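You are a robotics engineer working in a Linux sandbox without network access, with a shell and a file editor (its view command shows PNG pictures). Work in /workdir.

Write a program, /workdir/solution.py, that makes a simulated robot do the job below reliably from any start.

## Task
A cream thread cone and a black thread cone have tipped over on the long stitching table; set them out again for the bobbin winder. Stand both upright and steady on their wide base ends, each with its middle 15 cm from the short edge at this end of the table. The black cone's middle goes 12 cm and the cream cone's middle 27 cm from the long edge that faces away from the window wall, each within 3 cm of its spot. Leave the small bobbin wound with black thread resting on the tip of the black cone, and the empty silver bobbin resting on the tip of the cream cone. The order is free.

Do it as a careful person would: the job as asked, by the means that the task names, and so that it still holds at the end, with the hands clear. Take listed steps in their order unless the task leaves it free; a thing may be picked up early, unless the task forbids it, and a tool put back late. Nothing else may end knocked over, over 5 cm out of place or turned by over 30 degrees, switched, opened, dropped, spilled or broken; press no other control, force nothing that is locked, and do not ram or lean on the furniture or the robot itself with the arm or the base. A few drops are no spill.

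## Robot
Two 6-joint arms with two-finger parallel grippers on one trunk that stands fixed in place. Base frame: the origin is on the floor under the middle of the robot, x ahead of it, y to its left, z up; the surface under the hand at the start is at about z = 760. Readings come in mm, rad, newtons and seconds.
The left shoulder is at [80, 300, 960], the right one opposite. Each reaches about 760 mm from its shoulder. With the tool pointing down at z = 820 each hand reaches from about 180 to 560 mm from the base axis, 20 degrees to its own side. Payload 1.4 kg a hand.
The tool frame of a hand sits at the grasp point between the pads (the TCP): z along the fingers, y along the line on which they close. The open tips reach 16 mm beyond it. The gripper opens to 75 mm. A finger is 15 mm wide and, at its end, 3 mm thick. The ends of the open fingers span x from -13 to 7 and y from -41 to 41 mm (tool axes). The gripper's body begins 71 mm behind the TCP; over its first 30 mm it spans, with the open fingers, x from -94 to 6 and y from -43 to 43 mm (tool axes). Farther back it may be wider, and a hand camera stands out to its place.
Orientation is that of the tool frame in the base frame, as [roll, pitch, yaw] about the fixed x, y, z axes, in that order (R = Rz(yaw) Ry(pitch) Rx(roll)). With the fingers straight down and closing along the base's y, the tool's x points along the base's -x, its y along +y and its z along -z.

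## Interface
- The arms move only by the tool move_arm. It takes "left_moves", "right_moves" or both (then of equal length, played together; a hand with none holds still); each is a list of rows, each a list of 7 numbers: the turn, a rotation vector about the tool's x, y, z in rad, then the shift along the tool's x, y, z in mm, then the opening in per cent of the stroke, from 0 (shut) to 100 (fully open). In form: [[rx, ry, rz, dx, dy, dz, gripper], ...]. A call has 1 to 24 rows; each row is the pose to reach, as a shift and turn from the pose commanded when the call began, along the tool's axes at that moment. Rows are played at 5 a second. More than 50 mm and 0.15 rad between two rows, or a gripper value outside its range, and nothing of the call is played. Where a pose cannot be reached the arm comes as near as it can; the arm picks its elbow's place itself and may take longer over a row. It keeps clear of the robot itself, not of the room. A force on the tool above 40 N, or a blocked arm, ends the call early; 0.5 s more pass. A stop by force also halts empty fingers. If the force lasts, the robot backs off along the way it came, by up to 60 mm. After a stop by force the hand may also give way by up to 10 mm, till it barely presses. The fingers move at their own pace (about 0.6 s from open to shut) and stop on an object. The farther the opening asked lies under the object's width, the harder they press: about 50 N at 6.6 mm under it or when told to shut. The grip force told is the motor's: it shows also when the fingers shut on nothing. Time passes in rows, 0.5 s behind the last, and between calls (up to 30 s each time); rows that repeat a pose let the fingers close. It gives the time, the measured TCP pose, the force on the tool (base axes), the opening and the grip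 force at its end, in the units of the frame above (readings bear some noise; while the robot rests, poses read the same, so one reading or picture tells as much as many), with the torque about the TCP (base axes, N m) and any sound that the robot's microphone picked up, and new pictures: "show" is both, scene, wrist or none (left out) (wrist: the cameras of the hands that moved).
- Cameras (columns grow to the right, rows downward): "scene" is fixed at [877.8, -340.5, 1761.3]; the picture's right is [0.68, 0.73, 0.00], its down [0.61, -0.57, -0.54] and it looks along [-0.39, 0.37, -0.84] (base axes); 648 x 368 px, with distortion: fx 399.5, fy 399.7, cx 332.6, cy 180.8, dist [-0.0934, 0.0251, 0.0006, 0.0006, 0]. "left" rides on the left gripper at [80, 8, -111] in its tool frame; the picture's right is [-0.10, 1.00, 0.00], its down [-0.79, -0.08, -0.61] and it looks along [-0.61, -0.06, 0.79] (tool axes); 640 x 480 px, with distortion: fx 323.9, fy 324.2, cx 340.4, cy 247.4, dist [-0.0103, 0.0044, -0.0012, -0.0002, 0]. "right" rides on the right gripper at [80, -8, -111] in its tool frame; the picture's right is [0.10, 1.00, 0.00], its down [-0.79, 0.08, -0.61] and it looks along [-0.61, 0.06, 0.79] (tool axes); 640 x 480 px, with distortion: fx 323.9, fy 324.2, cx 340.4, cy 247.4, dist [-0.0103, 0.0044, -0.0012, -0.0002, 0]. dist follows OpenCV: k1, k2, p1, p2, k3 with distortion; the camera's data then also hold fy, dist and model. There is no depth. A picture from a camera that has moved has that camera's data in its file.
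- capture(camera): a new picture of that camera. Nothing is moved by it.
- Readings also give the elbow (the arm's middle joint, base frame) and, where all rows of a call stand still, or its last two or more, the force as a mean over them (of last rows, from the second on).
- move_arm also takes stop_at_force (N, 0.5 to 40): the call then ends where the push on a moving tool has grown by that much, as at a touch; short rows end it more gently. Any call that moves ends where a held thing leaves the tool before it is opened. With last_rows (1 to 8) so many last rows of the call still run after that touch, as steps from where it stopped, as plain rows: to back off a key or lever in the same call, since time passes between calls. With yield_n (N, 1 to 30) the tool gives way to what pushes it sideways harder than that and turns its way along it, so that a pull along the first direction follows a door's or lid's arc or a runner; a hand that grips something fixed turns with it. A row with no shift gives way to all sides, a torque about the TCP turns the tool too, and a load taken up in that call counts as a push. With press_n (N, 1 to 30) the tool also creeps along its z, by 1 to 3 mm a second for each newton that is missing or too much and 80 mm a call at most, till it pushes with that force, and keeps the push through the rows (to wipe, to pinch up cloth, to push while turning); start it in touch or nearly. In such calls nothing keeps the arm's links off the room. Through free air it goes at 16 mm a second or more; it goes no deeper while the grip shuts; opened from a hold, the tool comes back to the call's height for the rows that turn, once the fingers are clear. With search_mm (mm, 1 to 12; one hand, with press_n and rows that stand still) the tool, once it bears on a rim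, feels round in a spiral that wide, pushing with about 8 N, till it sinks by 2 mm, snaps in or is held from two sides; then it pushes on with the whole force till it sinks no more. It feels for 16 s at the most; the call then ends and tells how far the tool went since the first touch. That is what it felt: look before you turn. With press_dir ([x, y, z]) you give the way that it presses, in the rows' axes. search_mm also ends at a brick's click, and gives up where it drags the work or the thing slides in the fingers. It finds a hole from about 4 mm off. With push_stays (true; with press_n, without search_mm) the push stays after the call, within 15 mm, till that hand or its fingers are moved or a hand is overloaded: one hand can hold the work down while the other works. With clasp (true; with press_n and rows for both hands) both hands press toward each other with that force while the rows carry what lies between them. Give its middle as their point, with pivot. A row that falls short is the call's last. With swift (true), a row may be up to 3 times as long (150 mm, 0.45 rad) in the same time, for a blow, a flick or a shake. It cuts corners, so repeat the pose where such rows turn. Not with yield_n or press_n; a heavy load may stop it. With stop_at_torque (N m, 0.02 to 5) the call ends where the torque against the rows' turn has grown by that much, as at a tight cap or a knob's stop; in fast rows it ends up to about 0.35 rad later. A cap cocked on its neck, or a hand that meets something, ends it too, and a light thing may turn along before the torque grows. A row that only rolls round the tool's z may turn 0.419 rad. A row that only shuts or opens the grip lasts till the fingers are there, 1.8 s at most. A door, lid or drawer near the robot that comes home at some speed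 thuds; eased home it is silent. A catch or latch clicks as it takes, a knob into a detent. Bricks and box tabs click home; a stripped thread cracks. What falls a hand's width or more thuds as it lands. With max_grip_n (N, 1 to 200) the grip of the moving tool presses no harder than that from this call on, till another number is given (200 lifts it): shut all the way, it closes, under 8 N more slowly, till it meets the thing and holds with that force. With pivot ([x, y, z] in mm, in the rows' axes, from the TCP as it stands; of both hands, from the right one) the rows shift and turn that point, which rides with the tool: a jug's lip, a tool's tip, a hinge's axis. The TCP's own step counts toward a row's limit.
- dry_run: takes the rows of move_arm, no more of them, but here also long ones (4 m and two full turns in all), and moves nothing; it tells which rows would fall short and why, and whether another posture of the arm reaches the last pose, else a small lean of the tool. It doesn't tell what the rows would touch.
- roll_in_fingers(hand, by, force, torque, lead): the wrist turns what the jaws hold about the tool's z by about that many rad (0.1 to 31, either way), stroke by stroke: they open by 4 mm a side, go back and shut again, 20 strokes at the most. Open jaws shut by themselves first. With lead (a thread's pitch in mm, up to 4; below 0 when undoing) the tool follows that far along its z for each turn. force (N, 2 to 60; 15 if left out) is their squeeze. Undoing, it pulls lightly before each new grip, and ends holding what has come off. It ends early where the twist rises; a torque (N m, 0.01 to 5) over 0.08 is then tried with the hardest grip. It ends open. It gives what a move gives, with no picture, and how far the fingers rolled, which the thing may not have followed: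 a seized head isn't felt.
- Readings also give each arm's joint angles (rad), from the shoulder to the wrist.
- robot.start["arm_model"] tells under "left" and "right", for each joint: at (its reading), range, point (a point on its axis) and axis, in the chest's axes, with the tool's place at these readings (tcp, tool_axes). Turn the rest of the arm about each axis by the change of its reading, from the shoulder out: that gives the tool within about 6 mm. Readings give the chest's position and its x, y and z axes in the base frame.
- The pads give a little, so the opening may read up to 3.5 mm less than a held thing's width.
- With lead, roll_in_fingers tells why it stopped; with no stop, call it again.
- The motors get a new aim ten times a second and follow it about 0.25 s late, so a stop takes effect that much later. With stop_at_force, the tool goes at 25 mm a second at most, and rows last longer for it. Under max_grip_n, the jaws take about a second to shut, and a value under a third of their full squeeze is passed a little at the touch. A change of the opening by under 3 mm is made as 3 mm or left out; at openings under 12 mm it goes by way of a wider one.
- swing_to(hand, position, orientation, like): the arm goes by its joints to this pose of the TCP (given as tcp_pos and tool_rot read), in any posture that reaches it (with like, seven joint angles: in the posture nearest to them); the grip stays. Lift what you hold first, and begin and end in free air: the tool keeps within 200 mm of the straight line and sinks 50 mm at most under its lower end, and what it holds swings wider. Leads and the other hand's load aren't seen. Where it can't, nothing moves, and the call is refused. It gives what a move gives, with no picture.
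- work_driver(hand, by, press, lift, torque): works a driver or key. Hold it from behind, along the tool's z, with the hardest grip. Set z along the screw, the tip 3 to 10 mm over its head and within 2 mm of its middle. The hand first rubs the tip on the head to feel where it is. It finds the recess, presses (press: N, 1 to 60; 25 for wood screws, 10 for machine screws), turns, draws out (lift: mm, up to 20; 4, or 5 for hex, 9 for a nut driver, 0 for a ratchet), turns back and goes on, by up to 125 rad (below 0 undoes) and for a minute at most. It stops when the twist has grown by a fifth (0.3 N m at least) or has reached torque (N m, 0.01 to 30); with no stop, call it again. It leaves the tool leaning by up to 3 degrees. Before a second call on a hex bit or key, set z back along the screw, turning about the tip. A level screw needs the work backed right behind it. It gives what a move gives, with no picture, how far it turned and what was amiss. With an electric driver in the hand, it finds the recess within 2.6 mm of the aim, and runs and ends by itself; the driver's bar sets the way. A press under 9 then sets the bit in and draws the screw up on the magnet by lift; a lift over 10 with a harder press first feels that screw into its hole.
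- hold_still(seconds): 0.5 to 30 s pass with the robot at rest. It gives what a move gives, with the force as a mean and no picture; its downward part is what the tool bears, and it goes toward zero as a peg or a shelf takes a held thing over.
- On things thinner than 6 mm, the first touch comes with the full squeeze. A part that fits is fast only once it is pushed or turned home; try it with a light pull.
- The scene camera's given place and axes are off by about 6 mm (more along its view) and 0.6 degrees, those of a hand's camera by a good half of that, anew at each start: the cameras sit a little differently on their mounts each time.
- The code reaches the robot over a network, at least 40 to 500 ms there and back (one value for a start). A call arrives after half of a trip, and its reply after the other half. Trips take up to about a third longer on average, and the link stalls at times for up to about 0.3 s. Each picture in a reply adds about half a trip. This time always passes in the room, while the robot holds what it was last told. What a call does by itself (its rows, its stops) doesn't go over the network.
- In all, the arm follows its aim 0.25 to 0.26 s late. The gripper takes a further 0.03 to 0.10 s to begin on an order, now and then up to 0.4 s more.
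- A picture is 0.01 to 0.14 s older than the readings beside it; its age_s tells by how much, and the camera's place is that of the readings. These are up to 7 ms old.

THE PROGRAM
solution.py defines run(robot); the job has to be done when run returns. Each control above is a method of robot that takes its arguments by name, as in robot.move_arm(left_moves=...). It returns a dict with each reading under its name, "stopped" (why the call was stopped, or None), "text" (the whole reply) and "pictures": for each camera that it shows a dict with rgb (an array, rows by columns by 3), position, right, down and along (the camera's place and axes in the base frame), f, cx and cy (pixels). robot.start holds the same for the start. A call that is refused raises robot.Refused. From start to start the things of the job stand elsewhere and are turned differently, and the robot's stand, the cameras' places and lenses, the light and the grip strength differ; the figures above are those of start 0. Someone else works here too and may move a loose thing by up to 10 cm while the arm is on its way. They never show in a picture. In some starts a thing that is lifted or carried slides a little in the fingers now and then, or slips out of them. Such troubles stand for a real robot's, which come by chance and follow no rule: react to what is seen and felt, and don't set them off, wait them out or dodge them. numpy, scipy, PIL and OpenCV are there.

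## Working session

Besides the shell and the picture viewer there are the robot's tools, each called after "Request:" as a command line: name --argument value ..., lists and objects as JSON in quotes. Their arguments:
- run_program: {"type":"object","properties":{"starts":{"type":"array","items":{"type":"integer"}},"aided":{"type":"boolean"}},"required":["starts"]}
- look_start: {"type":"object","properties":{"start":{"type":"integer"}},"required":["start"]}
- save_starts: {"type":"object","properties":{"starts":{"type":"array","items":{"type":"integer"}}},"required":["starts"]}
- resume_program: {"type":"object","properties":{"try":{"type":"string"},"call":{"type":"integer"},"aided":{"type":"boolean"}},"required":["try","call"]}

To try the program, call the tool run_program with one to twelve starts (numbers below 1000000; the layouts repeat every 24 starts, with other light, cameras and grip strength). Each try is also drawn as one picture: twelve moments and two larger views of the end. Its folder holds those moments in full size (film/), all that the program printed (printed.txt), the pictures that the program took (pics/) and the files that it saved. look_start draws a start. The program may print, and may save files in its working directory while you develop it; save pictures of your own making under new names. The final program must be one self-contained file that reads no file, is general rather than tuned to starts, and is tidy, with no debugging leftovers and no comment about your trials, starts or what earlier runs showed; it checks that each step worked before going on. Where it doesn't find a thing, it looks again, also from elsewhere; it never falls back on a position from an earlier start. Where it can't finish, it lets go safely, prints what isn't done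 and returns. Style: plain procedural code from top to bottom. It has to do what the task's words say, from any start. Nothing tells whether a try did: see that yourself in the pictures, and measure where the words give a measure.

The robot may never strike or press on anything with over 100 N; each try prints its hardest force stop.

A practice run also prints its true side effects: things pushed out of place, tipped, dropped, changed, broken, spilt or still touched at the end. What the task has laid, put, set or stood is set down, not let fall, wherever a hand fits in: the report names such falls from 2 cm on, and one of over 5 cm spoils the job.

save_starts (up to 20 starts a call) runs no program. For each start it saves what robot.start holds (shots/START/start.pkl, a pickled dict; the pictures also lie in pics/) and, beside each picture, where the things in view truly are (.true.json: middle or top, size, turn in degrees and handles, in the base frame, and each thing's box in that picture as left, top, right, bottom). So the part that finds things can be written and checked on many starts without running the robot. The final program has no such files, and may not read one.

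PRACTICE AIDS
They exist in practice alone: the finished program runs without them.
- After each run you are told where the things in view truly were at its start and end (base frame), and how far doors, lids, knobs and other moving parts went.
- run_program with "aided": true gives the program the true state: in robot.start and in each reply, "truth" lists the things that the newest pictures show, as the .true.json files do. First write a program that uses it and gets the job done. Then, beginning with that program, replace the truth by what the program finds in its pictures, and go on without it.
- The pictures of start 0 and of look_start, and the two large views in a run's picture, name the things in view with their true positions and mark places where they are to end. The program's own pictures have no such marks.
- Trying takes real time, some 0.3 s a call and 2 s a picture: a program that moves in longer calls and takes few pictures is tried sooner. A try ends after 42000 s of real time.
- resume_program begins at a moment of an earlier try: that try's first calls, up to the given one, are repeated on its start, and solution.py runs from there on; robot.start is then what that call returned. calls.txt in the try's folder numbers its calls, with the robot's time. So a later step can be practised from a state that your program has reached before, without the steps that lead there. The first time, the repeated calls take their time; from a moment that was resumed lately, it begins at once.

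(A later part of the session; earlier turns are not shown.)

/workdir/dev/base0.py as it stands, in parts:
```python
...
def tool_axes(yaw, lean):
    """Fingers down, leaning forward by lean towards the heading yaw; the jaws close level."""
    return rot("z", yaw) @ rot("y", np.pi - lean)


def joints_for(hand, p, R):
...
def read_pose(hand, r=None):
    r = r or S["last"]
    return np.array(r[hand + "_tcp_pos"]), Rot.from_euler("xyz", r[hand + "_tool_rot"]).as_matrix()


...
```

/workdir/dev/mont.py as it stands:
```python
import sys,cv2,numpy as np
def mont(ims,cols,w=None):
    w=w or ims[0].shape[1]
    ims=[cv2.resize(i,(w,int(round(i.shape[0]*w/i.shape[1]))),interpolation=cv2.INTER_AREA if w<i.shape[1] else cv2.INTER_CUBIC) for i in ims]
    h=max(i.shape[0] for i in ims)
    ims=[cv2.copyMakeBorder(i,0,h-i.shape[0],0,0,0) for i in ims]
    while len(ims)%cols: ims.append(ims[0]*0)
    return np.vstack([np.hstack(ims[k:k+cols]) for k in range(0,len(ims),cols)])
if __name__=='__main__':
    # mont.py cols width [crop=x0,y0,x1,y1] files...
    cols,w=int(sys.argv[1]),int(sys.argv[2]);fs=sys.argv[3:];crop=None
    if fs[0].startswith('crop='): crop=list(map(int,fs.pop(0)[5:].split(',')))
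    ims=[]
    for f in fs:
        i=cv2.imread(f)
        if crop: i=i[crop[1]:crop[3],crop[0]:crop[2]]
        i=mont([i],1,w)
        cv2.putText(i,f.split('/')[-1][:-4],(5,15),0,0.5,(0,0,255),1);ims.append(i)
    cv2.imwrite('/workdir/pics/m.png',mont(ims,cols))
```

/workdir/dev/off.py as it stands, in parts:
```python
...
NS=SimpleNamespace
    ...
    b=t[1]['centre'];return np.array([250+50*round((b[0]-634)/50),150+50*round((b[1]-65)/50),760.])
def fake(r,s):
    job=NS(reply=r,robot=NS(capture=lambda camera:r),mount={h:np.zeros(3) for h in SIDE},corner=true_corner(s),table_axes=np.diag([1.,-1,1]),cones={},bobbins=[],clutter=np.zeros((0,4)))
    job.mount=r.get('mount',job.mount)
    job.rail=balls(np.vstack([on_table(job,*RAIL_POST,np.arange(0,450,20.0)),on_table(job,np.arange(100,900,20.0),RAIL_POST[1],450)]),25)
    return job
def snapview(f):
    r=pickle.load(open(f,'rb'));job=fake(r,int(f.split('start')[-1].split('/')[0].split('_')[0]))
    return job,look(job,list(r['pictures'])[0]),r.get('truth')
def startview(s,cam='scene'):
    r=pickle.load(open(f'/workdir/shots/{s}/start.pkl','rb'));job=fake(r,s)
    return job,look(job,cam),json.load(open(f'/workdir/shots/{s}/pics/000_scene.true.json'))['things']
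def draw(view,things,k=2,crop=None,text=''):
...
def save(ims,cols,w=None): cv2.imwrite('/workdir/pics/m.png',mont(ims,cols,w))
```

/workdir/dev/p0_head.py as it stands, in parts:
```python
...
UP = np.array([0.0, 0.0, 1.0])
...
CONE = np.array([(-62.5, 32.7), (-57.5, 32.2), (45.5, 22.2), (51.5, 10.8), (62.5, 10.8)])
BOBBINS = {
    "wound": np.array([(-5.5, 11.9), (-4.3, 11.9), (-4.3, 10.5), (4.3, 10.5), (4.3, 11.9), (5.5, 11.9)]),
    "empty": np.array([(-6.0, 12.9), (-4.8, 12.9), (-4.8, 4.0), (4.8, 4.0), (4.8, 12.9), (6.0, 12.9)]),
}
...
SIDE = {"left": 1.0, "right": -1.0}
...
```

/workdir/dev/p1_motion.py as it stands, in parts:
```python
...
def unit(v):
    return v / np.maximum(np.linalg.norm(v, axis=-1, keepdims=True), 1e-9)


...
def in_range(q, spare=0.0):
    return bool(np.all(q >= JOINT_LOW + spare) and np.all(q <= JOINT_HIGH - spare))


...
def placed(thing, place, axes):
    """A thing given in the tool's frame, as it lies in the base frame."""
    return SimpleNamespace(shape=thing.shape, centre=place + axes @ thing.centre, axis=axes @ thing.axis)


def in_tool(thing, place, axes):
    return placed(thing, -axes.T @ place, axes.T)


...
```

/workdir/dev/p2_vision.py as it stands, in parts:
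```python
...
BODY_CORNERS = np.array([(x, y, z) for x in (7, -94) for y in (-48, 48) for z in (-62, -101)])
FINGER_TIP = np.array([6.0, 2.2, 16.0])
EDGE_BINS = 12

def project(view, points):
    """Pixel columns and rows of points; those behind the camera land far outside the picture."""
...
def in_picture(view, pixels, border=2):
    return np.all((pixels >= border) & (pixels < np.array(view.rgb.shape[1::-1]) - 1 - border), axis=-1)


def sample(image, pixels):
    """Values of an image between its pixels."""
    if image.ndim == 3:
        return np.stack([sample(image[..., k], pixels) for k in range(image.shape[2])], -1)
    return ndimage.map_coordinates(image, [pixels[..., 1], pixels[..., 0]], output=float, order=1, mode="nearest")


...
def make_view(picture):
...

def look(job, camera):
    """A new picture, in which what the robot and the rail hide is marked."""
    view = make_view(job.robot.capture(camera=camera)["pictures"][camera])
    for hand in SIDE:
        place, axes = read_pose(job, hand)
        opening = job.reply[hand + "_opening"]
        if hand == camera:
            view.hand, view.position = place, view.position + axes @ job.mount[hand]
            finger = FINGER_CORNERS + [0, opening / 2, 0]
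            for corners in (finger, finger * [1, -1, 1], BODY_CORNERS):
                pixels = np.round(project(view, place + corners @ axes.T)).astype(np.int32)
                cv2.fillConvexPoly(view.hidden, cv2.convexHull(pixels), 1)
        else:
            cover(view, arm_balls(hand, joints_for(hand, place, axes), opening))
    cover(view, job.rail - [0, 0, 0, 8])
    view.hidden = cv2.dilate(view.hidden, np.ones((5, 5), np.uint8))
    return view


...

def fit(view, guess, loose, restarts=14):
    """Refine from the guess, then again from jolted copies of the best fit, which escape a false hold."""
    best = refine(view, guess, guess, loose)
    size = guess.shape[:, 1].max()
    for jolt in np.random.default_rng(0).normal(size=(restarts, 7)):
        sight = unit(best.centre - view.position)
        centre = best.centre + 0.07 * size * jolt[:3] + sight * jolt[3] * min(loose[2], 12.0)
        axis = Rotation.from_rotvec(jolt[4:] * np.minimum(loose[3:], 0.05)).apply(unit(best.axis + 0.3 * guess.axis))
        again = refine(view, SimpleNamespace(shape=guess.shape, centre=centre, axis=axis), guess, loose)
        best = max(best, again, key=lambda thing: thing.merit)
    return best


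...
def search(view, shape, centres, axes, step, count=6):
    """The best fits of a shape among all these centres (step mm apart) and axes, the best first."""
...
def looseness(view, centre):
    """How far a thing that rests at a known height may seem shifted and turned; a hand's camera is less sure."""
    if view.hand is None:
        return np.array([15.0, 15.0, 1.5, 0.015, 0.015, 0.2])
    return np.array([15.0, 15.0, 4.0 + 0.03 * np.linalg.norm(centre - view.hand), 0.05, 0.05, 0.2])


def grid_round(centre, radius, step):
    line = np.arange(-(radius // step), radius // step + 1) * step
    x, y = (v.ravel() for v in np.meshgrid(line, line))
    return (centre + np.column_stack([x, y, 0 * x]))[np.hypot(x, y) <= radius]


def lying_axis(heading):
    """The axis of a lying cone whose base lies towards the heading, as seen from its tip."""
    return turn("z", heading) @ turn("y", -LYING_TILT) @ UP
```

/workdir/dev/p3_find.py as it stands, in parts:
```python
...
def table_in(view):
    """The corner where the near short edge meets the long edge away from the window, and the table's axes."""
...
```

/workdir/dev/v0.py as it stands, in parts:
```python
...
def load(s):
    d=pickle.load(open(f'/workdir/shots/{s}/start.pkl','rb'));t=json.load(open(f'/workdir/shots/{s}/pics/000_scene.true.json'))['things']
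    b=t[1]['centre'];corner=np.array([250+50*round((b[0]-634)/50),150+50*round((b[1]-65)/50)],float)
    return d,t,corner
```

View /workdir/pics/m.png

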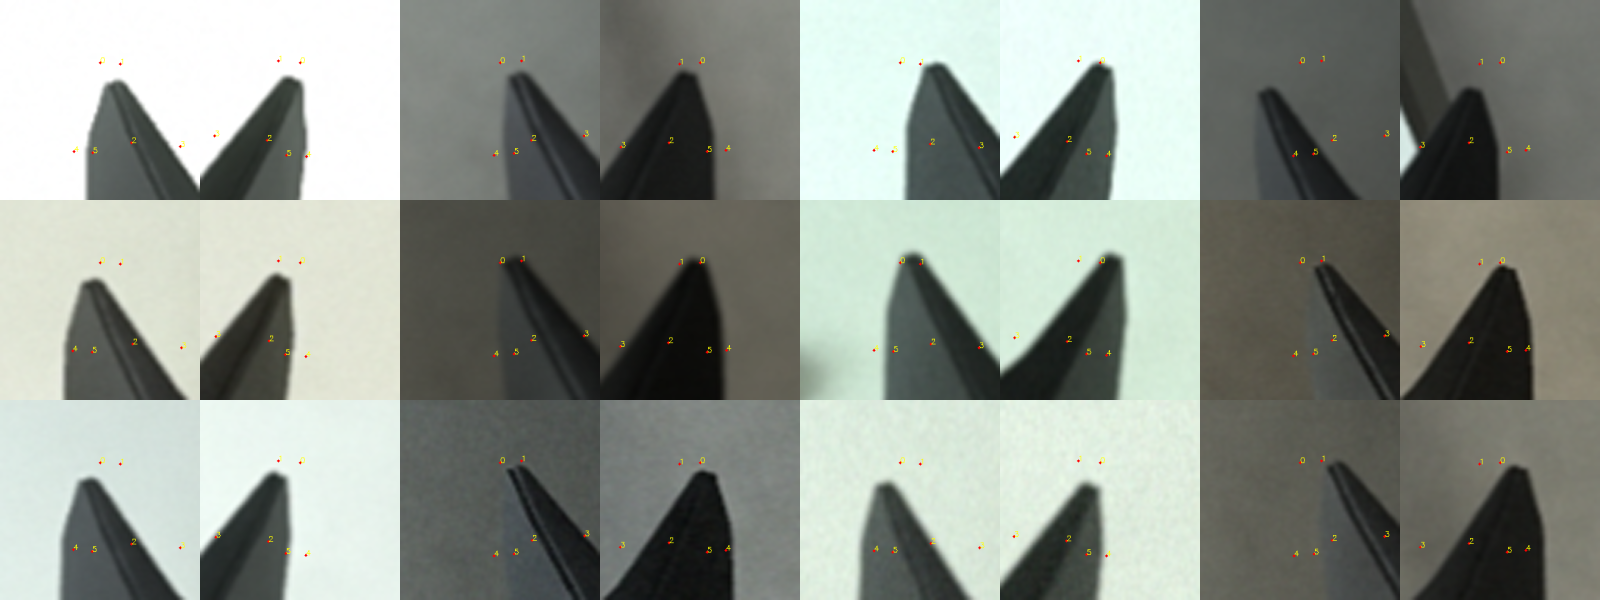

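```bash
cd /workdir/dev; export OMP_NUM_THREADS=1 OPENBLAS_NUM_THREADS=1
cat > t7.py <<'E'
from off import *
from scipy.optimize import minimize
V=[]
for s in range(40):
  for h in ('right','left'):
    job,v,T=startview(s,h);p,R=read_pose(job,h);v.edges=None
    V.append((s,h,v,v.rgb.mean(2).astype(np.float32),p,R,job.reply[h+'_opening']))
  r=job.reply['pictures']['scene'];print(s,np.round(np.array(r['position'])-job.corner),np.round(r['f']),end=' | ')
def match(v,gray,p,R,op,W,side):
    px=project(v,p+((W+[0,op/2,0])*[1,side,1])@R.T)
    o=np.round(px[0]).astype(int)-[16,8]
    t=np.full((32*4,32*4),255,np.uint8)
    cv2.fillConvexPoly(t,cv2.convexHull(np.round(((px-o+.5)*4-.5)*16).astype(np.int32)),0,cv2.LINE_AA,4)
    t=cv2.GaussianBlur(cv2.resize(t,(32,32),interpolation=cv2.INTER_AREA).astype(np.float32),(0,0),0.7)
    sc=cv2.matchTemplate(gray[o[1]-24:o[1]+56,o[0]-24:o[0]+56],t,cv2.TM_CCOEFF_NORMED)
    sc=cv2.resize(sc,None,fx=4,fy=4,interpolation=cv2.INTER_CUBIC)
    _,m,_,l=cv2.minMaxLoc(sc)
    return m,(np.array(l)+.5)/4-.5-24
def W_of(x): return np.array([(6,0.5,16),(6,x[0],16),(6,x[1],-10),(x[2],0.5,16),(x[3],0,0)])
good=[e for e in V if e[1]=='right'][:14]
def cost(x): return -np.mean([match(*e[2:],W_of(x),sd)[0] for e in good for sd in (1,-1)])
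r=minimize(cost,[3.3,8,-3,-22],method='Nelder-Mead',options=dict(maxfev=150,initial_simplex=np.array([3.3,8,-3,-22])+np.vstack([np.zeros(4),np.diag([.6,1.5,3,4])])));print(r.x,r.fun)
W=W_of(r.x);D={'left':[],'right':[]}
for e in V:
    a,b=[match(*e[2:],W,sd) for sd in (1,-1)]
    if min(a[0],b[0])>.8: D[e[1]].append(np.r_[a[1],b[1],a[0]*100,b[0]*100])
for h in D:
    d=np.array(D[h]);print(h,len(d),d.mean(0),d.std(0),'diff',(d[:,:2]-d[:,2:4]).mean(0),(d[:,:2]-d[:,2:4]).std(0),np.abs(d).max(0))
E
python3 t7.py
```

```text
0 [ 628. -490. 1001.] 400.0 | 1 [ 539. -623. 1000.] 371.0 | 2 [810. 285. 734.] 425.0 | 3 [ 788. -308.  880.] 411.0 | 4 [723. 230. 827.] 428.0 | 5 [ 757.  -60. 1010.] 470.0 | 6 [769. -22. 918.] 443.0 | 7 [665.  32. 968.] 455.0 | 8 [503. 419. 813.] 441.0 | 9 [ 620. -679.  794.] 386.0 | 10 [ 770. -298.  893.] 417.0 | 11 [ 686. -194.  984.] 447.0 | 12 [ 549. -642.  879.] 428.0 | 13 [ 640. -452.  949.] 404.0 | 14 [384. 369. 929.] 470.0 | 15 [ 711. -710.  754.] 340.0 | 16 [806. 252. 770.] 416.0 | 17 [ 697. -335.  943.] 427.0 | 18 [629. 442. 832.] 430.0 | 19 [474. 405. 975.] 470.0 | 20 [653. 293. 862.] 455.0 | 21 [ 622. -579.  927.] 439.0 | 22 [776.  10. 931.] 460.0 | 23 [795. 177. 776.] 402.0 | 24 [908.  79. 739.] 412.0 | 25 [517. 339. 960.] 470.0 | 26 [ -85.  286. 1009.] 431.0 | 27 [520. 252. 976.] 470.0 | 28 [306. 413. 918.] 470.0 | 29 [ 638. -732.  845.] 341.0 | 30 [835. 238. 739.] 419.0 | 31 [805.  66. 830.] 412.0 | 32 [ 738. -585.  799.] 400.0 | 33 [346. 513. 805.] 438.0 | 34 [747.  54. 892.] 424.0 | 35 [896. 104. 728.] 407.0 | 36 [ 951.  421. 1018.] 470.0 | 37 [ 538. -602.  926.] 377.0 | 38 [ 679. -157.  985.] 448.0 | 39 [-148.  279. 1003.] 428.0 | [  3.2   7.6  -4.2 -20.3] -0.9825948540653501
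left 26 [-1.3 -0.   0.2  0.  85.7 97.7] [5.1 4.9 4.9 4.7 3.8 2.8] diff [-1.6 -0.1] [4.  0.8] [13.6 11.4 11.6 11.6 94.8 99.8]
right 40 [-0.9 -0.5 -0.5 -0.3 97.6 99.3] [6.3 4.8 5.5 4.9 3.8 0.3] diff [-0.4 -0.2] [5.5 1. ] [17.6 10.9 15.4 10.4 99.4 99.7]
```

```bash
cd /workdir/dev; export OMP_NUM_THREADS=1 OPENBLAS_NUM_THREADS=1; cat > t8.py <<'E'
from off import *
def surface(view,cone,k,rings):
    towards = unit(np.cross(cone.axis, np.cross(view.position - cone.centre, cone.axis)))
    angles = np.linspace(-np.pi, np.pi, 24, endpoint=False)[:, None]
    outward = np.cos(angles) * towards + np.sin(angles) * np.cross(cone.axis, towards)
    S=np.vstack([CONE,[62.5,0]])
    (low, wide), (high, narrow)=S[k],S[k+1];points=[]
    normals = unit((high - low) * outward + (wide - narrow) * cone.axis)
    for share in (np.arange(rings) + 0.5) / rings:
        ring = cone.centre + (low + share * (high - low)) * cone.axis + (wide + share * (narrow - wide)) * outward
        points += list(ring[np.sum(unit(view.position - ring) * normals, 1) > 0.25])
    pixels = project(view, np.reshape(points, (-1, 3)))
    return sample(view.rgb, pixels[in_picture(view, pixels) & (sample(view.hidden, pixels) == 0)]).reshape(-1,3)
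rows=[]
for f,b in pickle.load(open('conefits.pkl','rb')):
    if b.score<.4 or 'tlow' in f or 'ttouch' in f: continue
    job,v,T=snapview(f);b.shape=CONE
    body,sh,tip,cap=[surface(v,b,k,n) for k,n in ((1,6),(2,1),(3,1),(4,1))]
    m=lambda c:np.median(c.mean(1)) if len(c) else np.nan
    tb=np.percentile(v.rgb.mean(2),92)
    rows.append(('right' in f,f[-36:],b.score*100,m(body),m(sh),m(tip),m(cap),tb,100*m(body)/m(tip),100*m(body)/tb,100*np.median((body[:,0]-body[:,2])/body.sum(1))))
for r in sorted(rows,key=lambda r:(r[0],r[-3])): print(r[1],np.array(r[2:]).round().astype(int))
for h in SIDE:
  for z in (766,790,820,890):
    out=[]
    for l in (0,10,15,20,30,38,45):
        R=tool_axes(0,np.radians(l));out.append(max(d for d in range(200,800,5) if in_range(joints_for(h,np.array([60+d,300*SIDE[h],z])-R@[1,0,11],R),0.04)))
    print(z,out)
  break
E
python3 t8.py 2>&1 | grep -v Warn
```

```text
  return _methods._mean(a, axis=axis, dtype=dtype,
  ret = ret.dtype.type(ret / rcount)
  for r in sorted(rows,key=lambda r:(r[0],r[-3])): print(r[1],np.array(r[2:]).round().astype(int))
ns/008_start11/snap012_left_view.pkl [ 66  32  35 151 157 255  21  13   4]
uns/007_start3/snap012_left_view.pkl [ 74  29  33 129 142 254  22  11   1]
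ns/007_start3/snap014_left_hover.pkl [ 74 104  42 231 143 253  45  41  -1]
ns/007_start3/snap021_left_stood.pkl [                  73 -9223372036854775808                   51 -9223372036854775808                  238                  253 -9223372036854775808 -9223372036854775808 -9223372036854775808]
ns/008_start13/snap012_left_view.pkl [ 74  37  38 141 157 244  26  15   1]
s/007_start3/snap056_left_thover.pkl [ 74  41  74 100 232 225  41  18   1]
/008_start13/snap056_left_thover.pkl [ 70  56  66 126 217 220  44  26   0]
s/008_start13/snap014_left_hover.pkl [ 77 126  58 253 163 254  50  50  -1]
/008_start13/snap054_left_thover.pkl [ 81  34  73  68 247 254  50  13   4]
s/008_start11/snap014_left_hover.pkl [ 70 125  46 243 156 255  51  49   1]
s/007_start3/snap054_left_thover.pkl [ 75  31  75  59 254 249  53  13   4]
s/007_start3/snap058_left_thover.pkl [ 73  29  62  45 237 245  65  12   4]
s/008_start11/snap021_left_stood.pkl [                  73 -9223372036854775808                   60 -9223372036854775808                  234                  232 -9223372036854775808 -9223372036854775808 -9223372036854775808]
s/008_start13/snap021_left_stood.pkl [                  77 -9223372036854775808                   49 -9223372036854775808                  229                  237 -9223372036854775808 -9223372036854775808 -9223372036854775808]
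ns/008_start51/snap012_left_view.pkl [ 65  28  42 146 163 255  19  11   0]
ns/008_start27/snap012_left_view.pkl [ 69  38  44 146 174 250  26  15  -4]
/008_start27/snap056_left_thover.pkl [ 68  56  72 135 233 249  42  22  -4]
s/008_start27/snap014_left_hover.pkl [ 71 102  48 202 147 228  50  45  -4]
s/008_start27/snap021_left_stood.pkl [                  70 -9223372036854775808                   47 -9223372036854775808                  218                  240 -9223372036854775808 -9223372036854775808 -9223372036854775808]
ns/008_start35/snap012_left_view.pkl [ 68  22  27 109 126 230  20   9  -5]
ns/008_start37/snap012_left_view.pkl [ 69  32  33 134 140 245  24  13  -3]
/008_start35/snap054_left_thover.pkl [ 80  18  56  42 206 207  43   9  -2]
s/008_start35/snap014_left_hover.pkl [ 65  96  39 209 114 213  46  45  -5]
s/008_start37/snap014_left_hover.pkl [ 72 137  57 253 146 254  54  54  -4]
/008_start27/snap054_left_thover.pkl [ 81  43  74  74 253 255  59  17  -1]
/008_start27/snap058_left_thover.pkl [ 72  41  64  65 240 254  63  16  -1]
s/008_start35/snap021_left_stood.pkl [                  75 -9223372036854775808                   51 -9223372036854775808                  230                  236 -9223372036854775808 -9223372036854775808 -9223372036854775808]
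/008_start35/snap056_left_thover.pkl [ 64  35  69  73 234 234  48  15  -4]
/008_start35/snap058_left_thover.pkl [ 71  21  60  37 217 214  56  10  -4]
s/008_start37/snap021_left_stood.pkl [                  71 -9223372036854775808                   54 -9223372036854775808                  245                  251 -9223372036854775808 -9223372036854775808 -9223372036854775808]
s/008_start51/snap014_left_hover.pkl [ 64 118  49 234 141 242  50  49  -1]
/008_start13/snap058_left_thover.pkl [ 71  38  66  59 247 254  64  15   4]
s/008_start51/snap021_left_stood.pkl [                  74 -9223372036854775808                   74 -9223372036854775808                  255                  255 -9223372036854775808 -9223372036854775808 -9223372036854775808]
s/007_start3/snap003_right_hover.pkl [ 65 200 112 240 128 226  83  89   0]
s/007_start3/snap010_right_stood.pkl [                  67 -9223372036854775808                   71 -9223372036854775808                   89                  228 -9223372036854775808 -9223372036854775808 -9223372036854775808]
/007_start3/snap036_right_thover.pkl [ 66 173 243 211 249 224  82  77   0]
008_start11/snap036_right_thover.pkl [ 53 180 248 219 250 244  82  74   5]
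008_start11/snap032_right_thover.pkl [ 54  73 250  86 254 255  84  28   7]
/007_start3/snap032_right_thover.pkl [ 68  66 233  76 250 243  86  27   2]
008_start13/snap032_right_thover.pkl [ 65  90 240 103 253 251  87  36   4]
/008_start27/snap003_right_hover.pkl [ 70 225 158 252 167 242  89  93   0]
008_start13/snap036_right_thover.pkl [ 64 231 249 254 252 243  91  95   1]
/008_start11/snap003_right_hover.pkl [ 67 236 129 253 143 249  93  95   3]
ns/007_start3/snap001_right_view.pkl [ 68 226 105 241 123 202  94 112   0]
s/008_start11/snap001_right_view.pkl [ 66 248 135 252 148 243  98 102   2]
/007_start3/snap034_right_thover.pkl [ 60 253 246 253 251 217 100 116  -1]
/008_start11/snap010_right_stood.pkl [                  65 -9223372036854775808                   64 -9223372036854775808                   46                  250 -9223372036854775808 -9223372036854775808 -9223372036854775808]
s/008_start13/snap001_right_view.pkl [ 72 251 138 254 157 237  99 106   0]
s/008_start27/snap001_right_view.pkl [ 73 235 148 237 157 222  99 106   0]
/008_start13/snap003_right_hover.pkl [ 73 252 151 254 159 250  99 101   0]
008_start11/snap034_right_thover.pkl [ 45 250 248 249 250 239 100 104   1]
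/008_start13/snap010_right_stood.pkl [                  72 -9223372036854775808                   93 -9223372036854775808                  101                  226 -9223372036854775808 -9223372036854775808 -9223372036854775808]
008_start13/snap034_right_thover.pkl [ 62 254 252 255 255 245 100 104   0]
/008_start27/snap010_right_stood.pkl [                  76 -9223372036854775808                   92 -9223372036854775808                   97                  228 -9223372036854775808 -9223372036854775808 -9223372036854775808]
008_start27/snap036_right_thover.pkl [ 70 185 224 219 227 222  85  83  -1]
008_start35/snap032_right_thover.pkl [ 69  52 217  62 241 239  85  22   5]
008_start37/snap032_right_thover.pkl [ 58  66 220  74 232 231  88  28   2]
/008_start35/snap003_right_hover.pkl [ 71 224 133 252 137 241  89  93   1]
008_start35/snap036_right_thover.pkl [ 69 183 234 206 240 237  89  77   2]
008_start37/snap036_right_thover.pkl [ 57 191 208 211 214 205  91  93  -1]
008_start27/snap032_right_thover.pkl [ 67  86 219  93 249 251  92  34   0]
s/008_start35/snap001_right_view.pkl [ 72 247 144 253 146 243  97 102   2]
008_start27/snap034_right_thover.pkl [ 66 244 235 247 240 225  99 109   0]
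/008_start35/snap010_right_stood.pkl [                  78 -9223372036854775808                   56 -9223372036854775808                   48                  224 -9223372036854775808 -9223372036854775808 -9223372036854775808]
/008_start37/snap003_right_hover.pkl [ 68 230 129 234 132 222  98 104  -1]
s/008_start37/snap001_right_view.pkl [ 70 213 124 217 128 214  98 100  -1]
s/008_start51/snap001_right_view.pkl [ 69 253 162 255 176 255  99  99   0]
008_start35/snap034_right_thover.pkl [ 64 254 250 253 251 241 100 105   0]
/008_start37/snap010_right_stood.pkl [                  71 -9223372036854775808                   90 -9223372036854775808                  107                  228 -9223372036854775808 -9223372036854775808 -9223372036854775808]
/008_start51/snap003_right_hover.pkl [ 66 252 162 253 171 255 100  99   0]
008_start37/snap034_right_thover.pkl [ 62 237 236 237 240 229 100 103  -1]
/008_start51/snap010_right_stood.pkl [                  67 -9223372036854775808                   77 -9223372036854775808                  102                  234 -9223372036854775808 -9223372036854775808 -9223372036854775808]
766 [480, 525, 550, 570, 615, 650, 675]
790 [480, 525, 545, 570, 610, 645, 675]
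820 [475, 515, 540, 560, 605, 645, 670]
890 [440, 495, 520, 540, 590, 625, 655]
```

```bash
cd /workdir/dev; export OMP_NUM_THREADS=1 OPENBLAS_NUM_THREADS=1; python3 - <<'E'
s=open('p2_vision.py').read()
s=s.replace("FINGER_TIP = np.array([6.0, 2.2, 16.0])\n","FINGER_END = np.array([(6, 0.5, 16), (6, 3.2, 16), (6, 7.6, -10), (-4.2, 0.5, 16), (-20.3, 0, 0)])\n")
s=s.replace('''def look(job, camera):
    """A new picture, in which what the robot and the rail hide is marked."""
    view = make_view(job.robot.capture(camera=camera)["pictures"][camera])
''','''def mount_error(view, place, axes, opening):
    """How far a hand's camera sits from its given place, as the fingertips in its picture tell; else None."""
    grey = view.rgb.mean(2).astype(np.float32)
    slopes, misses = [], []
    for side in (1, -1):
        corners = place + ((FINGER_END + [0, opening / 2, 0]) * [1, side, 1]) @ axes.T
        pixels = project(view, corners)
        left, top = np.round(pixels[0]).astype(int) - [16, 8]
        wedge = np.full((256, 256), 255, np.uint8)
        cv2.fillConvexPoly(wedge, cv2.convexHull(((pixels - [left, top] + 0.5) * 8).astype(np.int32)), 0)
        wedge = cv2.resize(wedge.astype(np.float32), (32, 32), interpolation=cv2.INTER_AREA)
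        likeness = cv2.matchTemplate(grey[top - 30:top + 62, left - 30:left + 62],
                                     cv2.GaussianBlur(wedge, (0, 0), 0.7), cv2.TM_CCOEFF_NORMED)
        _, best, _, where = cv2.minMaxLoc(cv2.resize(likeness, None, fx=5, fy=5, interpolation=cv2.INTER_CUBIC))
        if best < 0.9:
            return None
        slopes.append((project(view, corners[0] - axes.T) - pixels[0]).T)
        misses.append((np.array(where) - 2) / 5 - 30)
    error, residue = np.linalg.lstsq(np.vstack(slopes), np.hstack(misses), rcond=None)[:2]
    return error if residue[0] < 5.0 else None


def look(job, camera):
    """A new picture, in which what the robot and the rail hide is marked."""
    view = make_view(job.robot.capture(camera=camera)["pictures"][camera])
    if camera == "scene":
        view.position = view.position + job.scene_shift
''')
s=s.replace('''            view.hand, view.position = place, view.position + axes @ job.mount[hand]
''','''            error = mount_error(view, place, axes, opening) if job.load[hand] is None else None
            job.mount_errors[hand] += [] if error is None else [error]
            view.position = view.position + axes @ np.median(job.mount_errors[hand] or [np.zeros(3)], axis=0)
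            view.hand = place
''')
s=s.replace('''    for jolt in np.random.default_rng(0).normal(size=(restarts, 7)):
        sight''','''    for count, jolt in enumerate(np.random.default_rng(0).normal(size=(14, 7))):
        if count >= 2 and best.score < 0.22:
            break
        sight''').replace("def fit(view, guess, loose, restarts=14):","def fit(view, guess, loose):")
open('p2_vision.py','w').write(s)

s=open('off.py').read()
s=s.replace("mount={h:np.zeros(3) for h in SIDE},","mount_errors=MOUNTS.setdefault(s,{h:[] for h in SIDE}),load={h:None for h in SIDE},scene_shift=np.zeros(3),")
s=s.replace("    job.mount=r.get('mount',job.mount)\n","")
s=s.replace("def fake(r,s):","MOUNTS={}\ndef fake(r,s):")
open('off.py','w').write(s)
E
cat > t9.py <<'E'
from off import *
data=[]
for f in sorted(glob.glob('/workdir/runs/00[78]_start*/snap*')):
    tag=f.split('_')[-1][:-4]
    if tag not in ('view','hover','bhover','blow','btouch','tdone'): continue
    job,v,T=snapview(f)
    if 'left' in f and tag in('bhover','blow','btouch') and '35' not in f.split('/')[3]:
        c=np.array([x for x in T if x['name']=='bobbin'][0]['centre'])
        data.append((v,search(v,BOBBINS['wound'],grid_round(c,40,2),[UP],2,2)[0]))
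for s,m in MOUNTS.items():
    for h in m: print(s,h,len(m[h]),np.median(m[h],0),np.std(m[h],0))
for name,sh in dict(old=BOBBINS['wound'],cyl=[(-5.5,11.9),(5.5,11.9)],a=[(-5.5,11.9),(-5,11.9),(-5,10.5),(5.5,10.5),(5.5,11.9)],b=[(-5,11.9),(-5,10),(5.5,10),(5.5,11.9)],c=[(-5,11.9),(-5,11),(5.5,11),(5.5,11.9)],d=[(-5,11.9),(-5,9),(5.5,9),(5.5,11.9)],e=[(-5.5,11.9),(-4.5,11.9),(-4.5,4),(4.5,4),(4.5,11.9),(5.5,11.9)],f=[(-4.5,11.9),(-4.5,10),(5.2,10),(5.2,11.9)]).items():
    r=[fit(v,NS(shape=np.array(sh,float),centre=b.centre,axis=UP),looseness(v,b.centre)) for v,b in data]
    print(name,(100*np.array([x.score for x in r])).round(),np.mean([x.centre-b.centre for x,(v,b) in zip(r,data)],0))
ims=[draw(v,[],8,(*project(v,b.centre),76,76)) for v,b in data]
save([ims[i] for i in (0,2,3,5,6,8)],3,500)
E
python3 t9.py
```

```text
3 left 1 [ 1.5 -1.8 -2.4] [0. 0. 0.]
3 right 3 [ 2.2 -2.3 -7.4] [0.1 0.3 0.3]
11 left 0 nan nan
11 right 1 [ 2.7 -0.7 -3.5] [0. 0. 0.]
13 left 2 [ 3.4  0.4 -8. ] [0.2 0.3 0.1]
13 right 2 [-1.8 -7.1  0.8] [0.4 0.  0.1]
27 left 2 [ 5.3 -0.2 -5.6] [0.6 0.2 0.1]
27 right 3 [ 4.4 -0.3  0.2] [0.3 0.1 0.1]
35 left 2 [ 3.7  4.  -3.7] [0.1 0.  0.3]
35 right 3 [-2.6  0.3 -3.3] [0.1 0.1 0.5]
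37 left 0 nan nan
37 right 2 [-2.5 -1.   4.5] [0.1 0.1 0.6]
51 left 0 nan nan
51 right 2 [ 3.6 -0.8 -5.1] [0.3 0.1 0.2]
old [58. 56. 52. 69. 68. 61. 60. 53. 53.] [-0.  -0.1 -0.1]
cyl [66. 64. 59. 80. 76. 71. 66. 56. 60.] [-0.  -0.6 -1. ]
a [46. 47. 39. 64. 63. 52. 51. 52. 47.] [ 0.3 -0.2 -0.5]
b [52. 53. 51. 67. 65. 53. 66. 66. 64.] [-0.3  2.8  3.1]
c [58. 62. 56. 74. 74. 60. 62. 66. 67.] [1.  1.1 0.8]
d [51. 46. 44. 63. 56. 47. 53. 45. 51.] [-1.1  1.2  1.2]
e [63. 63. 56. 79. 78. 68. 67. 58. 56.] [-0.2  0.1  0.1]
f [52. 49. 50. 70. 64. 55. 57. 66. 64.] [0.7 1.2 1.9]
numpy/_core/fromnumeric.py:3860: RuntimeWarning: Mean of empty slice.
  return _methods._mean(a, axis=axis, dtype=dtype,
numpy/_core/_methods.py:144: RuntimeWarning: invalid value encountered in scalar divide
  ret = ret.dtype.type(ret / rcount)
numpy/_core/_methods.py:222: RuntimeWarning: Degrees of freedom <= 0 for slice
  ret = _var(a, axis=axis, dtype=dtype, out=out, ddof=ddof,
numpy/_core/_methods.py:180: RuntimeWarning: invalid value encountered in divide
  arrmean = um.true_divide(arrmean, div, out=arrmean,
numpy/_core/_methods.py:214: RuntimeWarning: invalid value encountered in scalar divide
  ret = ret.dtype.type(ret / rcount)
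```

View /workdir/pics/m.png

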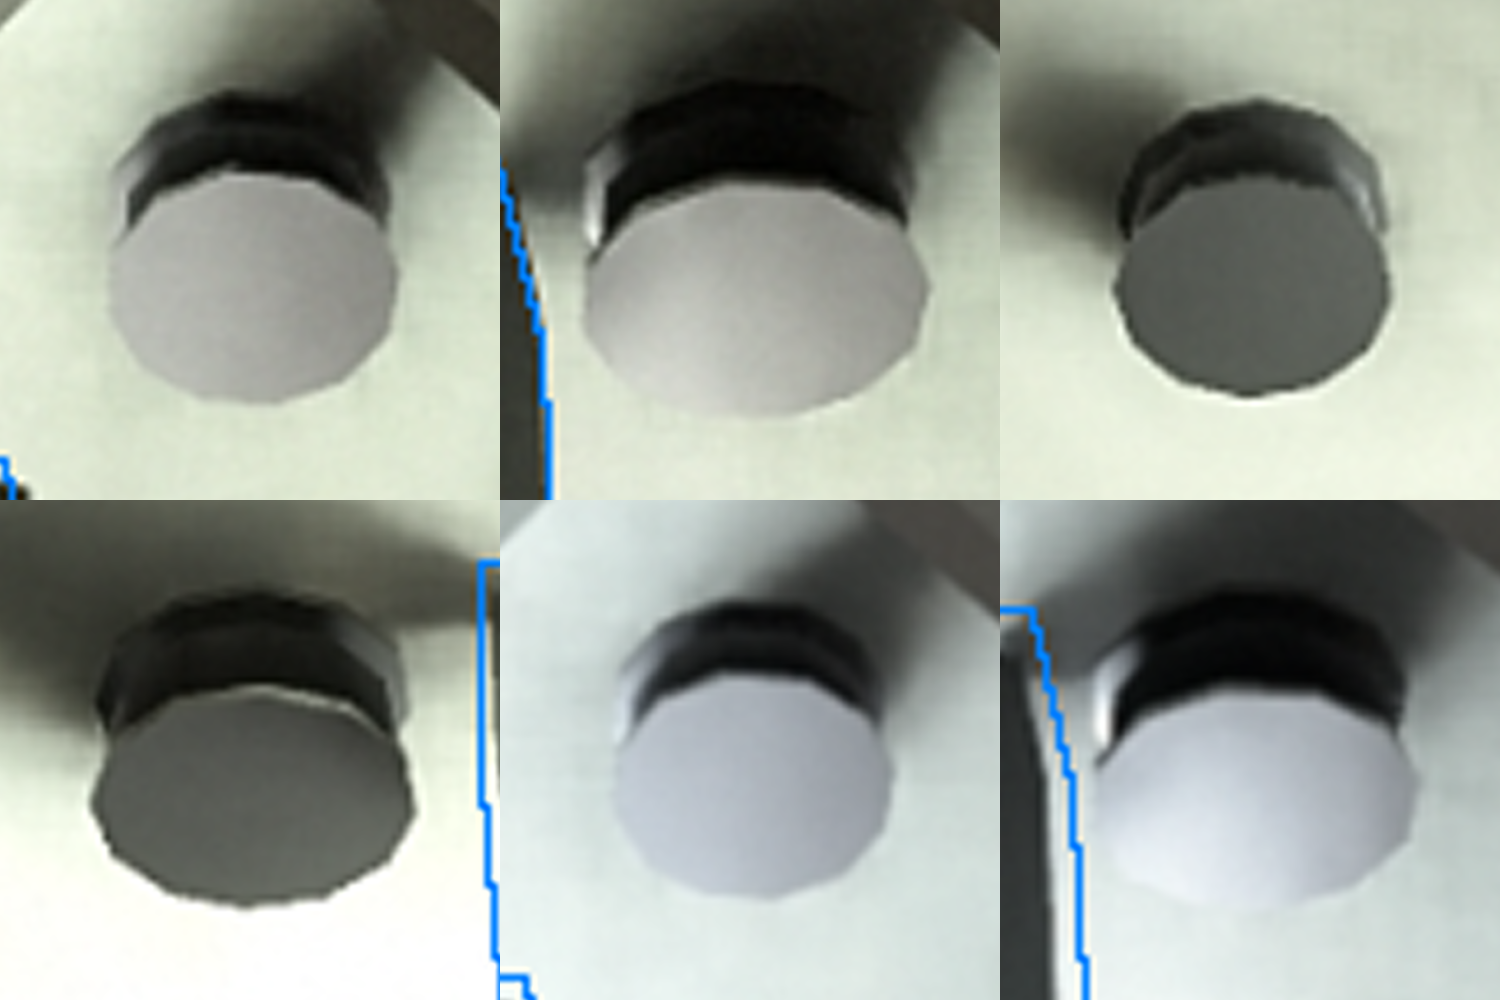

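```bash
cd /workdir/dev; export OMP_NUM_THREADS=1 OPENBLAS_NUM_THREADS=1; python3 - <<'E'
s=open('p0_head.py').read()
s=s.replace('"wound": np.array([(-5.5, 11.9), (-4.3, 11.9), (-4.3, 10.5), (4.3, 10.5), (4.3, 11.9), (5.5, 11.9)]),','"wound": np.array([(-5.5, 11.85), (5.5, 11.85)]),')
open('p0_head.py','w').write(s)
E
cat > t10.py <<'E'
from off import *
ims=[];ims2=[]
R0=tool_axes(0,np.radians(45));ax=lying_axis(0)
for d in sorted(glob.glob('/workdir/runs/00[78]_start*')):
  fs=sorted(glob.glob(d+'/snap*'))
  for i,f in enumerate(fs):
    tag=f.split('_')[-1][:-4]
    if tag in ('view','hover','bhover'): snapview(f)
    if tag in ('at','held','heldup'):
        job,v,T=snapview(f);h='right' if 'right' in f else 'left';p,R=read_pose(job,h)
        load=NS(shape=CONE,centre=R0.T@(-ax*14-3*UP),axis=R0.T@ax)
        g=placed(load,p,R)
        if tag=='at': b=search(v,CONE,grid_round(g.centre,25,4),[lying_axis(a) for a in np.radians([-5,0,5])],4,2)[0];last=in_tool(b,p,R)
        else: b=fit(v,placed(last,p,R),np.array([8,8,8,.15,.15,.15]));last=in_tool(b,p,R)
        print(f[-34:],'%.2f'%b.score,last.centre-load.centre,np.degrees(np.cross(load.axis,last.axis)))
        if '13' in d or '35' in d: ims.append(draw(v,[b],1,(340,220,330,330),f[-30:]))
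    if tag=='heldup':
        for g in (fs[i+2],fs[i+4]):
            job,v,T=snapview(g);t=min([x for x in T if x['name']=='thread cone'],key=lambda x:np.linalg.norm(x['centre'][:2]-p[:2]))
            tb=table_in(v);e=tb[0]-job.corner if tb else np.zeros(3)
            r=search(v,CONE,grid_round(np.array([*t['centre'][:2],822.5]),75,3),[UP],3,3)
            print('    scene',h,e[:2],[('%.2f'%b.score,(b.centre-e-t['centre'])[:2].round().tolist()) for b in r])
            ims2.append(draw(v,r[:1],3,(*project(v,np.array(t['centre'])+e),80,90),f.split('start')[1][:2]+h))
save(ims+ims2[:24],6,260)
E
python3 t10.py
```

```text
ns/007_start3/snap004_right_at.pkl 0.41 [ 2.4 -4.2 -2.7] [-0.2 -2.1 -0.2]
/007_start3/snap005_right_held.pkl 0.64 [-0.8  2.1 12.3] [-1.   2.9 -1.3]
07_start3/snap007_right_heldup.pkl 0.73 [-2.2  0.4 13.9] [-0.9  2.6 -1.1]
    scene right [-14.2 -10.3] [('0.34', [-0.0, 0.0]), ('0.19', [-33.0, -1.0]), ('0.13', [24.0, 1.0])]
    scene right [-14.4 -10.3] [('0.23', [7.0, 0.0]), ('0.14', [50.0, 33.0]), ('0.14', [32.0, 36.0])]
uns/007_start3/snap015_left_at.pkl 0.68 [-3.7  2.  -2.3] [ 0.2 -0.1  0.3]
s/007_start3/snap016_left_held.pkl 0.63 [-3.9  1.6 -2.3] [0.5 0.4 0.6]
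007_start3/snap018_left_heldup.pkl 0.66 [-3.9  2.2 -2.4] [0.3 0.3 0.4]
    scene left [-14.7 -10.9] [('0.54', [2.0, 2.0]), ('0.55', [3.0, 2.0]), ('0.54', [1.0, 3.0])]
    scene left [-14.7 -10.7] [('0.45', [-2.0, 3.0]), ('0.44', [-2.0, 3.0]), ('0.19', [54.0, -19.0])]
s/008_start11/snap004_right_at.pkl 0.70 [ 1.  -0.4  7.7] [-0.5  2.1 -0.6]
008_start11/snap005_right_held.pkl 0.68 [-2.7  0.4  6.7] [-0.3  2.2 -0.4]
8_start11/snap007_right_heldup.pkl 0.67 [-3.8  1.2  6.1] [-0.2  2.3 -0.3]
    scene right [-114.4  -17.2] [('0.30', [111.0, 4.0]), ('0.21', [129.0, 8.0]), ('0.09', [127.0, 38.0])]
    scene right [-114.2  -17.1] [('0.59', [111.0, 5.0]), ('0.22', [132.0, 9.0]), ('0.19', [126.0, 42.0])]
ns/008_start11/snap015_left_at.pkl 0.66 [ 7.6  8.2 14.2] [0.6 4.2 0.8]
/008_start11/snap016_left_held.pkl 0.70 [ 3.4  0.8 14.5] [-0.7  3.4 -0.8]
08_start11/snap018_left_heldup.pkl 0.74 [ 3.2  0.2 14.7] [-0.6  4.1 -0.8]
    scene left [  2.2 -17.2] [('0.66', [-5.0, 4.0]), ('0.34', [22.0, 6.0]), ('0.14', [-36.0, -48.0])]
    scene left [  2.2 -17.5] [('0.69', [-5.0, 4.0]), ('0.32', [18.0, -0.0]), ('0.11', [5.0, 38.0])]
s/008_start13/snap004_right_at.pkl 0.68 [ 1.1  9.4 -2.7] [-0.1  0.6 -0.1]
008_start13/snap005_right_held.pkl 0.66 [ 1.3  7.  -2.8] [-0.2  1.3 -0.3]
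8_start13/snap007_right_heldup.pkl 0.68 [-1.6  6.1  1. ] [-0.1  2.5 -0.1]
    scene right [ 2.8 -1. ] [('0.28', [-2.0, 1.0]), ('0.15', [-3.0, 35.0]), ('0.14', [21.0, -6.0])]
    scene right [ 3.  -0.9] [('0.20', [-3.0, 1.0]), ('0.12', [54.0, 37.0]), ('0.11', [61.0, 18.0])]
ns/008_start13/snap015_left_at.pkl 0.68 [-5.3 -1.8  4.8] [ 0.9 -0.1  1.1]
/008_start13/snap016_left_held.pkl 0.65 [-6.2 -0.5  5. ] [0.7 0.1 0.9]
08_start13/snap018_left_heldup.pkl 0.69 [-9.4 -0.6  8. ] [0.1 0.6 0.1]
    scene left [ 2.6 -1.2] [('0.37', [-10.0, 8.0]), ('0.37', [-10.0, 7.0]), ('0.13', [-10.0, -54.0])]
    scene left [ 2.4 -1.3] [('0.37', [-4.0, 3.0]), ('0.33', [-2.0, 10.0]), ('0.33', [-2.0, 10.0])]
s/008_start27/snap004_right_at.pkl 0.73 [-1.4 -1.3  3.2] [-1.2  2.2 -1.5]
008_start27/snap005_right_held.pkl 0.73 [-0.4  0.5  5. ] [-1.1  1.9 -1.4]
8_start27/snap007_right_heldup.pkl 0.71 [-1.8 -0.4  5.8] [-0.2  1.2 -0.3]
    scene right [-1.2 -3.1] [('0.52', [-2.0, 3.0]), ('0.52', [-3.0, 2.0]), ('0.53', [-2.0, 4.0])]
    scene right [-1.3 -3.2] [('0.58', [-1.0, 4.0]), ('0.37', [12.0, 27.0]), ('0.37', [13.0, 27.0])]
ns/008_start27/snap015_left_at.pkl 0.67 [-6.6  0.7  1.7] [-0.1  0.1 -0.1]
/008_start27/snap016_left_held.pkl 0.67 [-9.2  0.4  0.9] [-0.1 -0.  -0.2]
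08_start27/snap018_left_heldup.pkl 0.71 [-9.2  0.2  1.6] [-0.1  0.3 -0.1]
    scene left [-0.7 -2.6] [('0.13', [33.0, -51.0])]
    scene left [-1.  -2.8] []
s/008_start35/snap004_right_at.pkl 0.71 [ 5.3 -1.7  5.8] [-0.5  1.9 -0.6]
008_start35/snap005_right_held.pkl 0.65 [ 3.8 -0.5  5.8] [-0.3  0.4 -0.4]
8_start35/snap007_right_heldup.pkl 0.65 [ 2.7 -2.2  7.6] [-0.4  1.1 -0.4]
    scene right [ 17.6 -16.5] [('0.28', [-3.0, 3.0]), ('0.27', [-4.0, 2.0]), ('0.18', [-20.0, 56.0])]
    scene right [ 18.  -15.6] [('0.38', [-4.0, 3.0]), ('0.24', [-3.0, 28.0]), ('0.19', [-20.0, 51.0])]
ns/008_start35/snap015_left_at.pkl 0.68 [ 1.1  2.6 16.9] [0.5 3.9 0.6]
/008_start35/snap016_left_held.pkl 0.68 [ 0.2 -3.3 17.2] [-0.3  3.9 -0.4]
08_start35/snap018_left_heldup.pkl 0.66 [ 0.5 -3.5 18.3] [-0.4  4.5 -0.5]
    scene left [ 18.4 -14. ] [('0.57', [-8.0, 4.0]), ('0.32', [16.0, 12.0]), ('0.29', [26.0, 15.0])]
    scene left [ 17.8 -14.9] [('0.39', [-9.0, 6.0]), ('0.26', [22.0, 15.0]), ('0.16', [-10.0, -55.0])]
s/008_start37/snap004_right_at.pkl 0.65 [-2.2  2.1  2.4] [0.1 0.4 0.1]
008_start37/snap005_right_held.pkl 0.65 [-3.7 -0.6  1.3] [-0.4  0.5 -0.5]
8_start37/snap007_right_heldup.pkl 0.69 [-5.3  0.2 -1.2] [-0.2  0.5 -0.2]
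    scene right [ 12.8 -14. ] [('0.12', [-5.0, 4.0]), ('0.06', [-63.0, 30.0]), ('0.06', [-48.0, 21.0])]
    scene right [ 13.1 -13.9] []
ns/008_start37/snap015_left_at.pkl 0.69 [-4.5 -0.7  3.5] [1.1 0.3 1.4]
/008_start37/snap016_left_held.pkl 0.64 [-9.4  2.5  2.2] [ 0.8 -0.1  1. ]
08_start37/snap018_left_heldup.pkl 0.69 [-9.8  1.8  2.4] [0.9 0.2 1.1]
    scene left [ 12.9 -13.1] [('0.37', [-4.0, 2.0]), ('0.31', [-9.0, 11.0]), ('0.14', [-30.0, -18.0])]
    scene left [ 12.9 -13.2] [('0.38', [-7.0, 6.0]), ('0.36', [-5.0, 10.0]), ('0.18', [21.0, -32.0])]
s/008_start51/snap004_right_at.pkl 0.43 [ 7.7 -8.4 -4.8] [-0.8 -1.5 -0.9]
008_start51/snap005_right_held.pkl 0.72 [-0.4  0.5 13.3] [-0.9  2.7 -1.1]
8_start51/snap007_right_heldup.pkl 0.70 [-3.1  0.9 12.2] [-0.8  2.7 -1. ]
    scene right [ 1.3 -7.9] [('0.21', [-4.0, 4.0]), ('0.16', [-75.0, 34.0]), ('0.13', [17.0, -2.0])]
    scene right [ 1.4 -7.8] [('0.16', [-1.0, 4.0]), ('0.13', [-24.0, 59.0]), ('0.10', [-14.0, 23.0])]
ns/008_start51/snap015_left_at.pkl 0.68 [-4.2 -0.2 -2.1] [-0.  -0.5 -0.1]
/008_start51/snap016_left_held.pkl 0.61 [-3.4 -0.1 -0.8] [0.1 0.1 0.1]
08_start51/snap018_left_heldup.pkl 0.73 [-5.8  0.3  2.9] [-0.3  4.  -0.4]
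    scene left [ 1.1 -8.1] [('0.45', [-11.0, 10.0]), ('0.45', [-10.0, 10.0]), ('0.28', [-48.0, 28.0])]
    scene left [ 1.  -8.1] [('0.55', [-5.0, 5.0]), ('0.55', [-5.0, 4.0]), ('0.22', [28.0, -27.0])]
```

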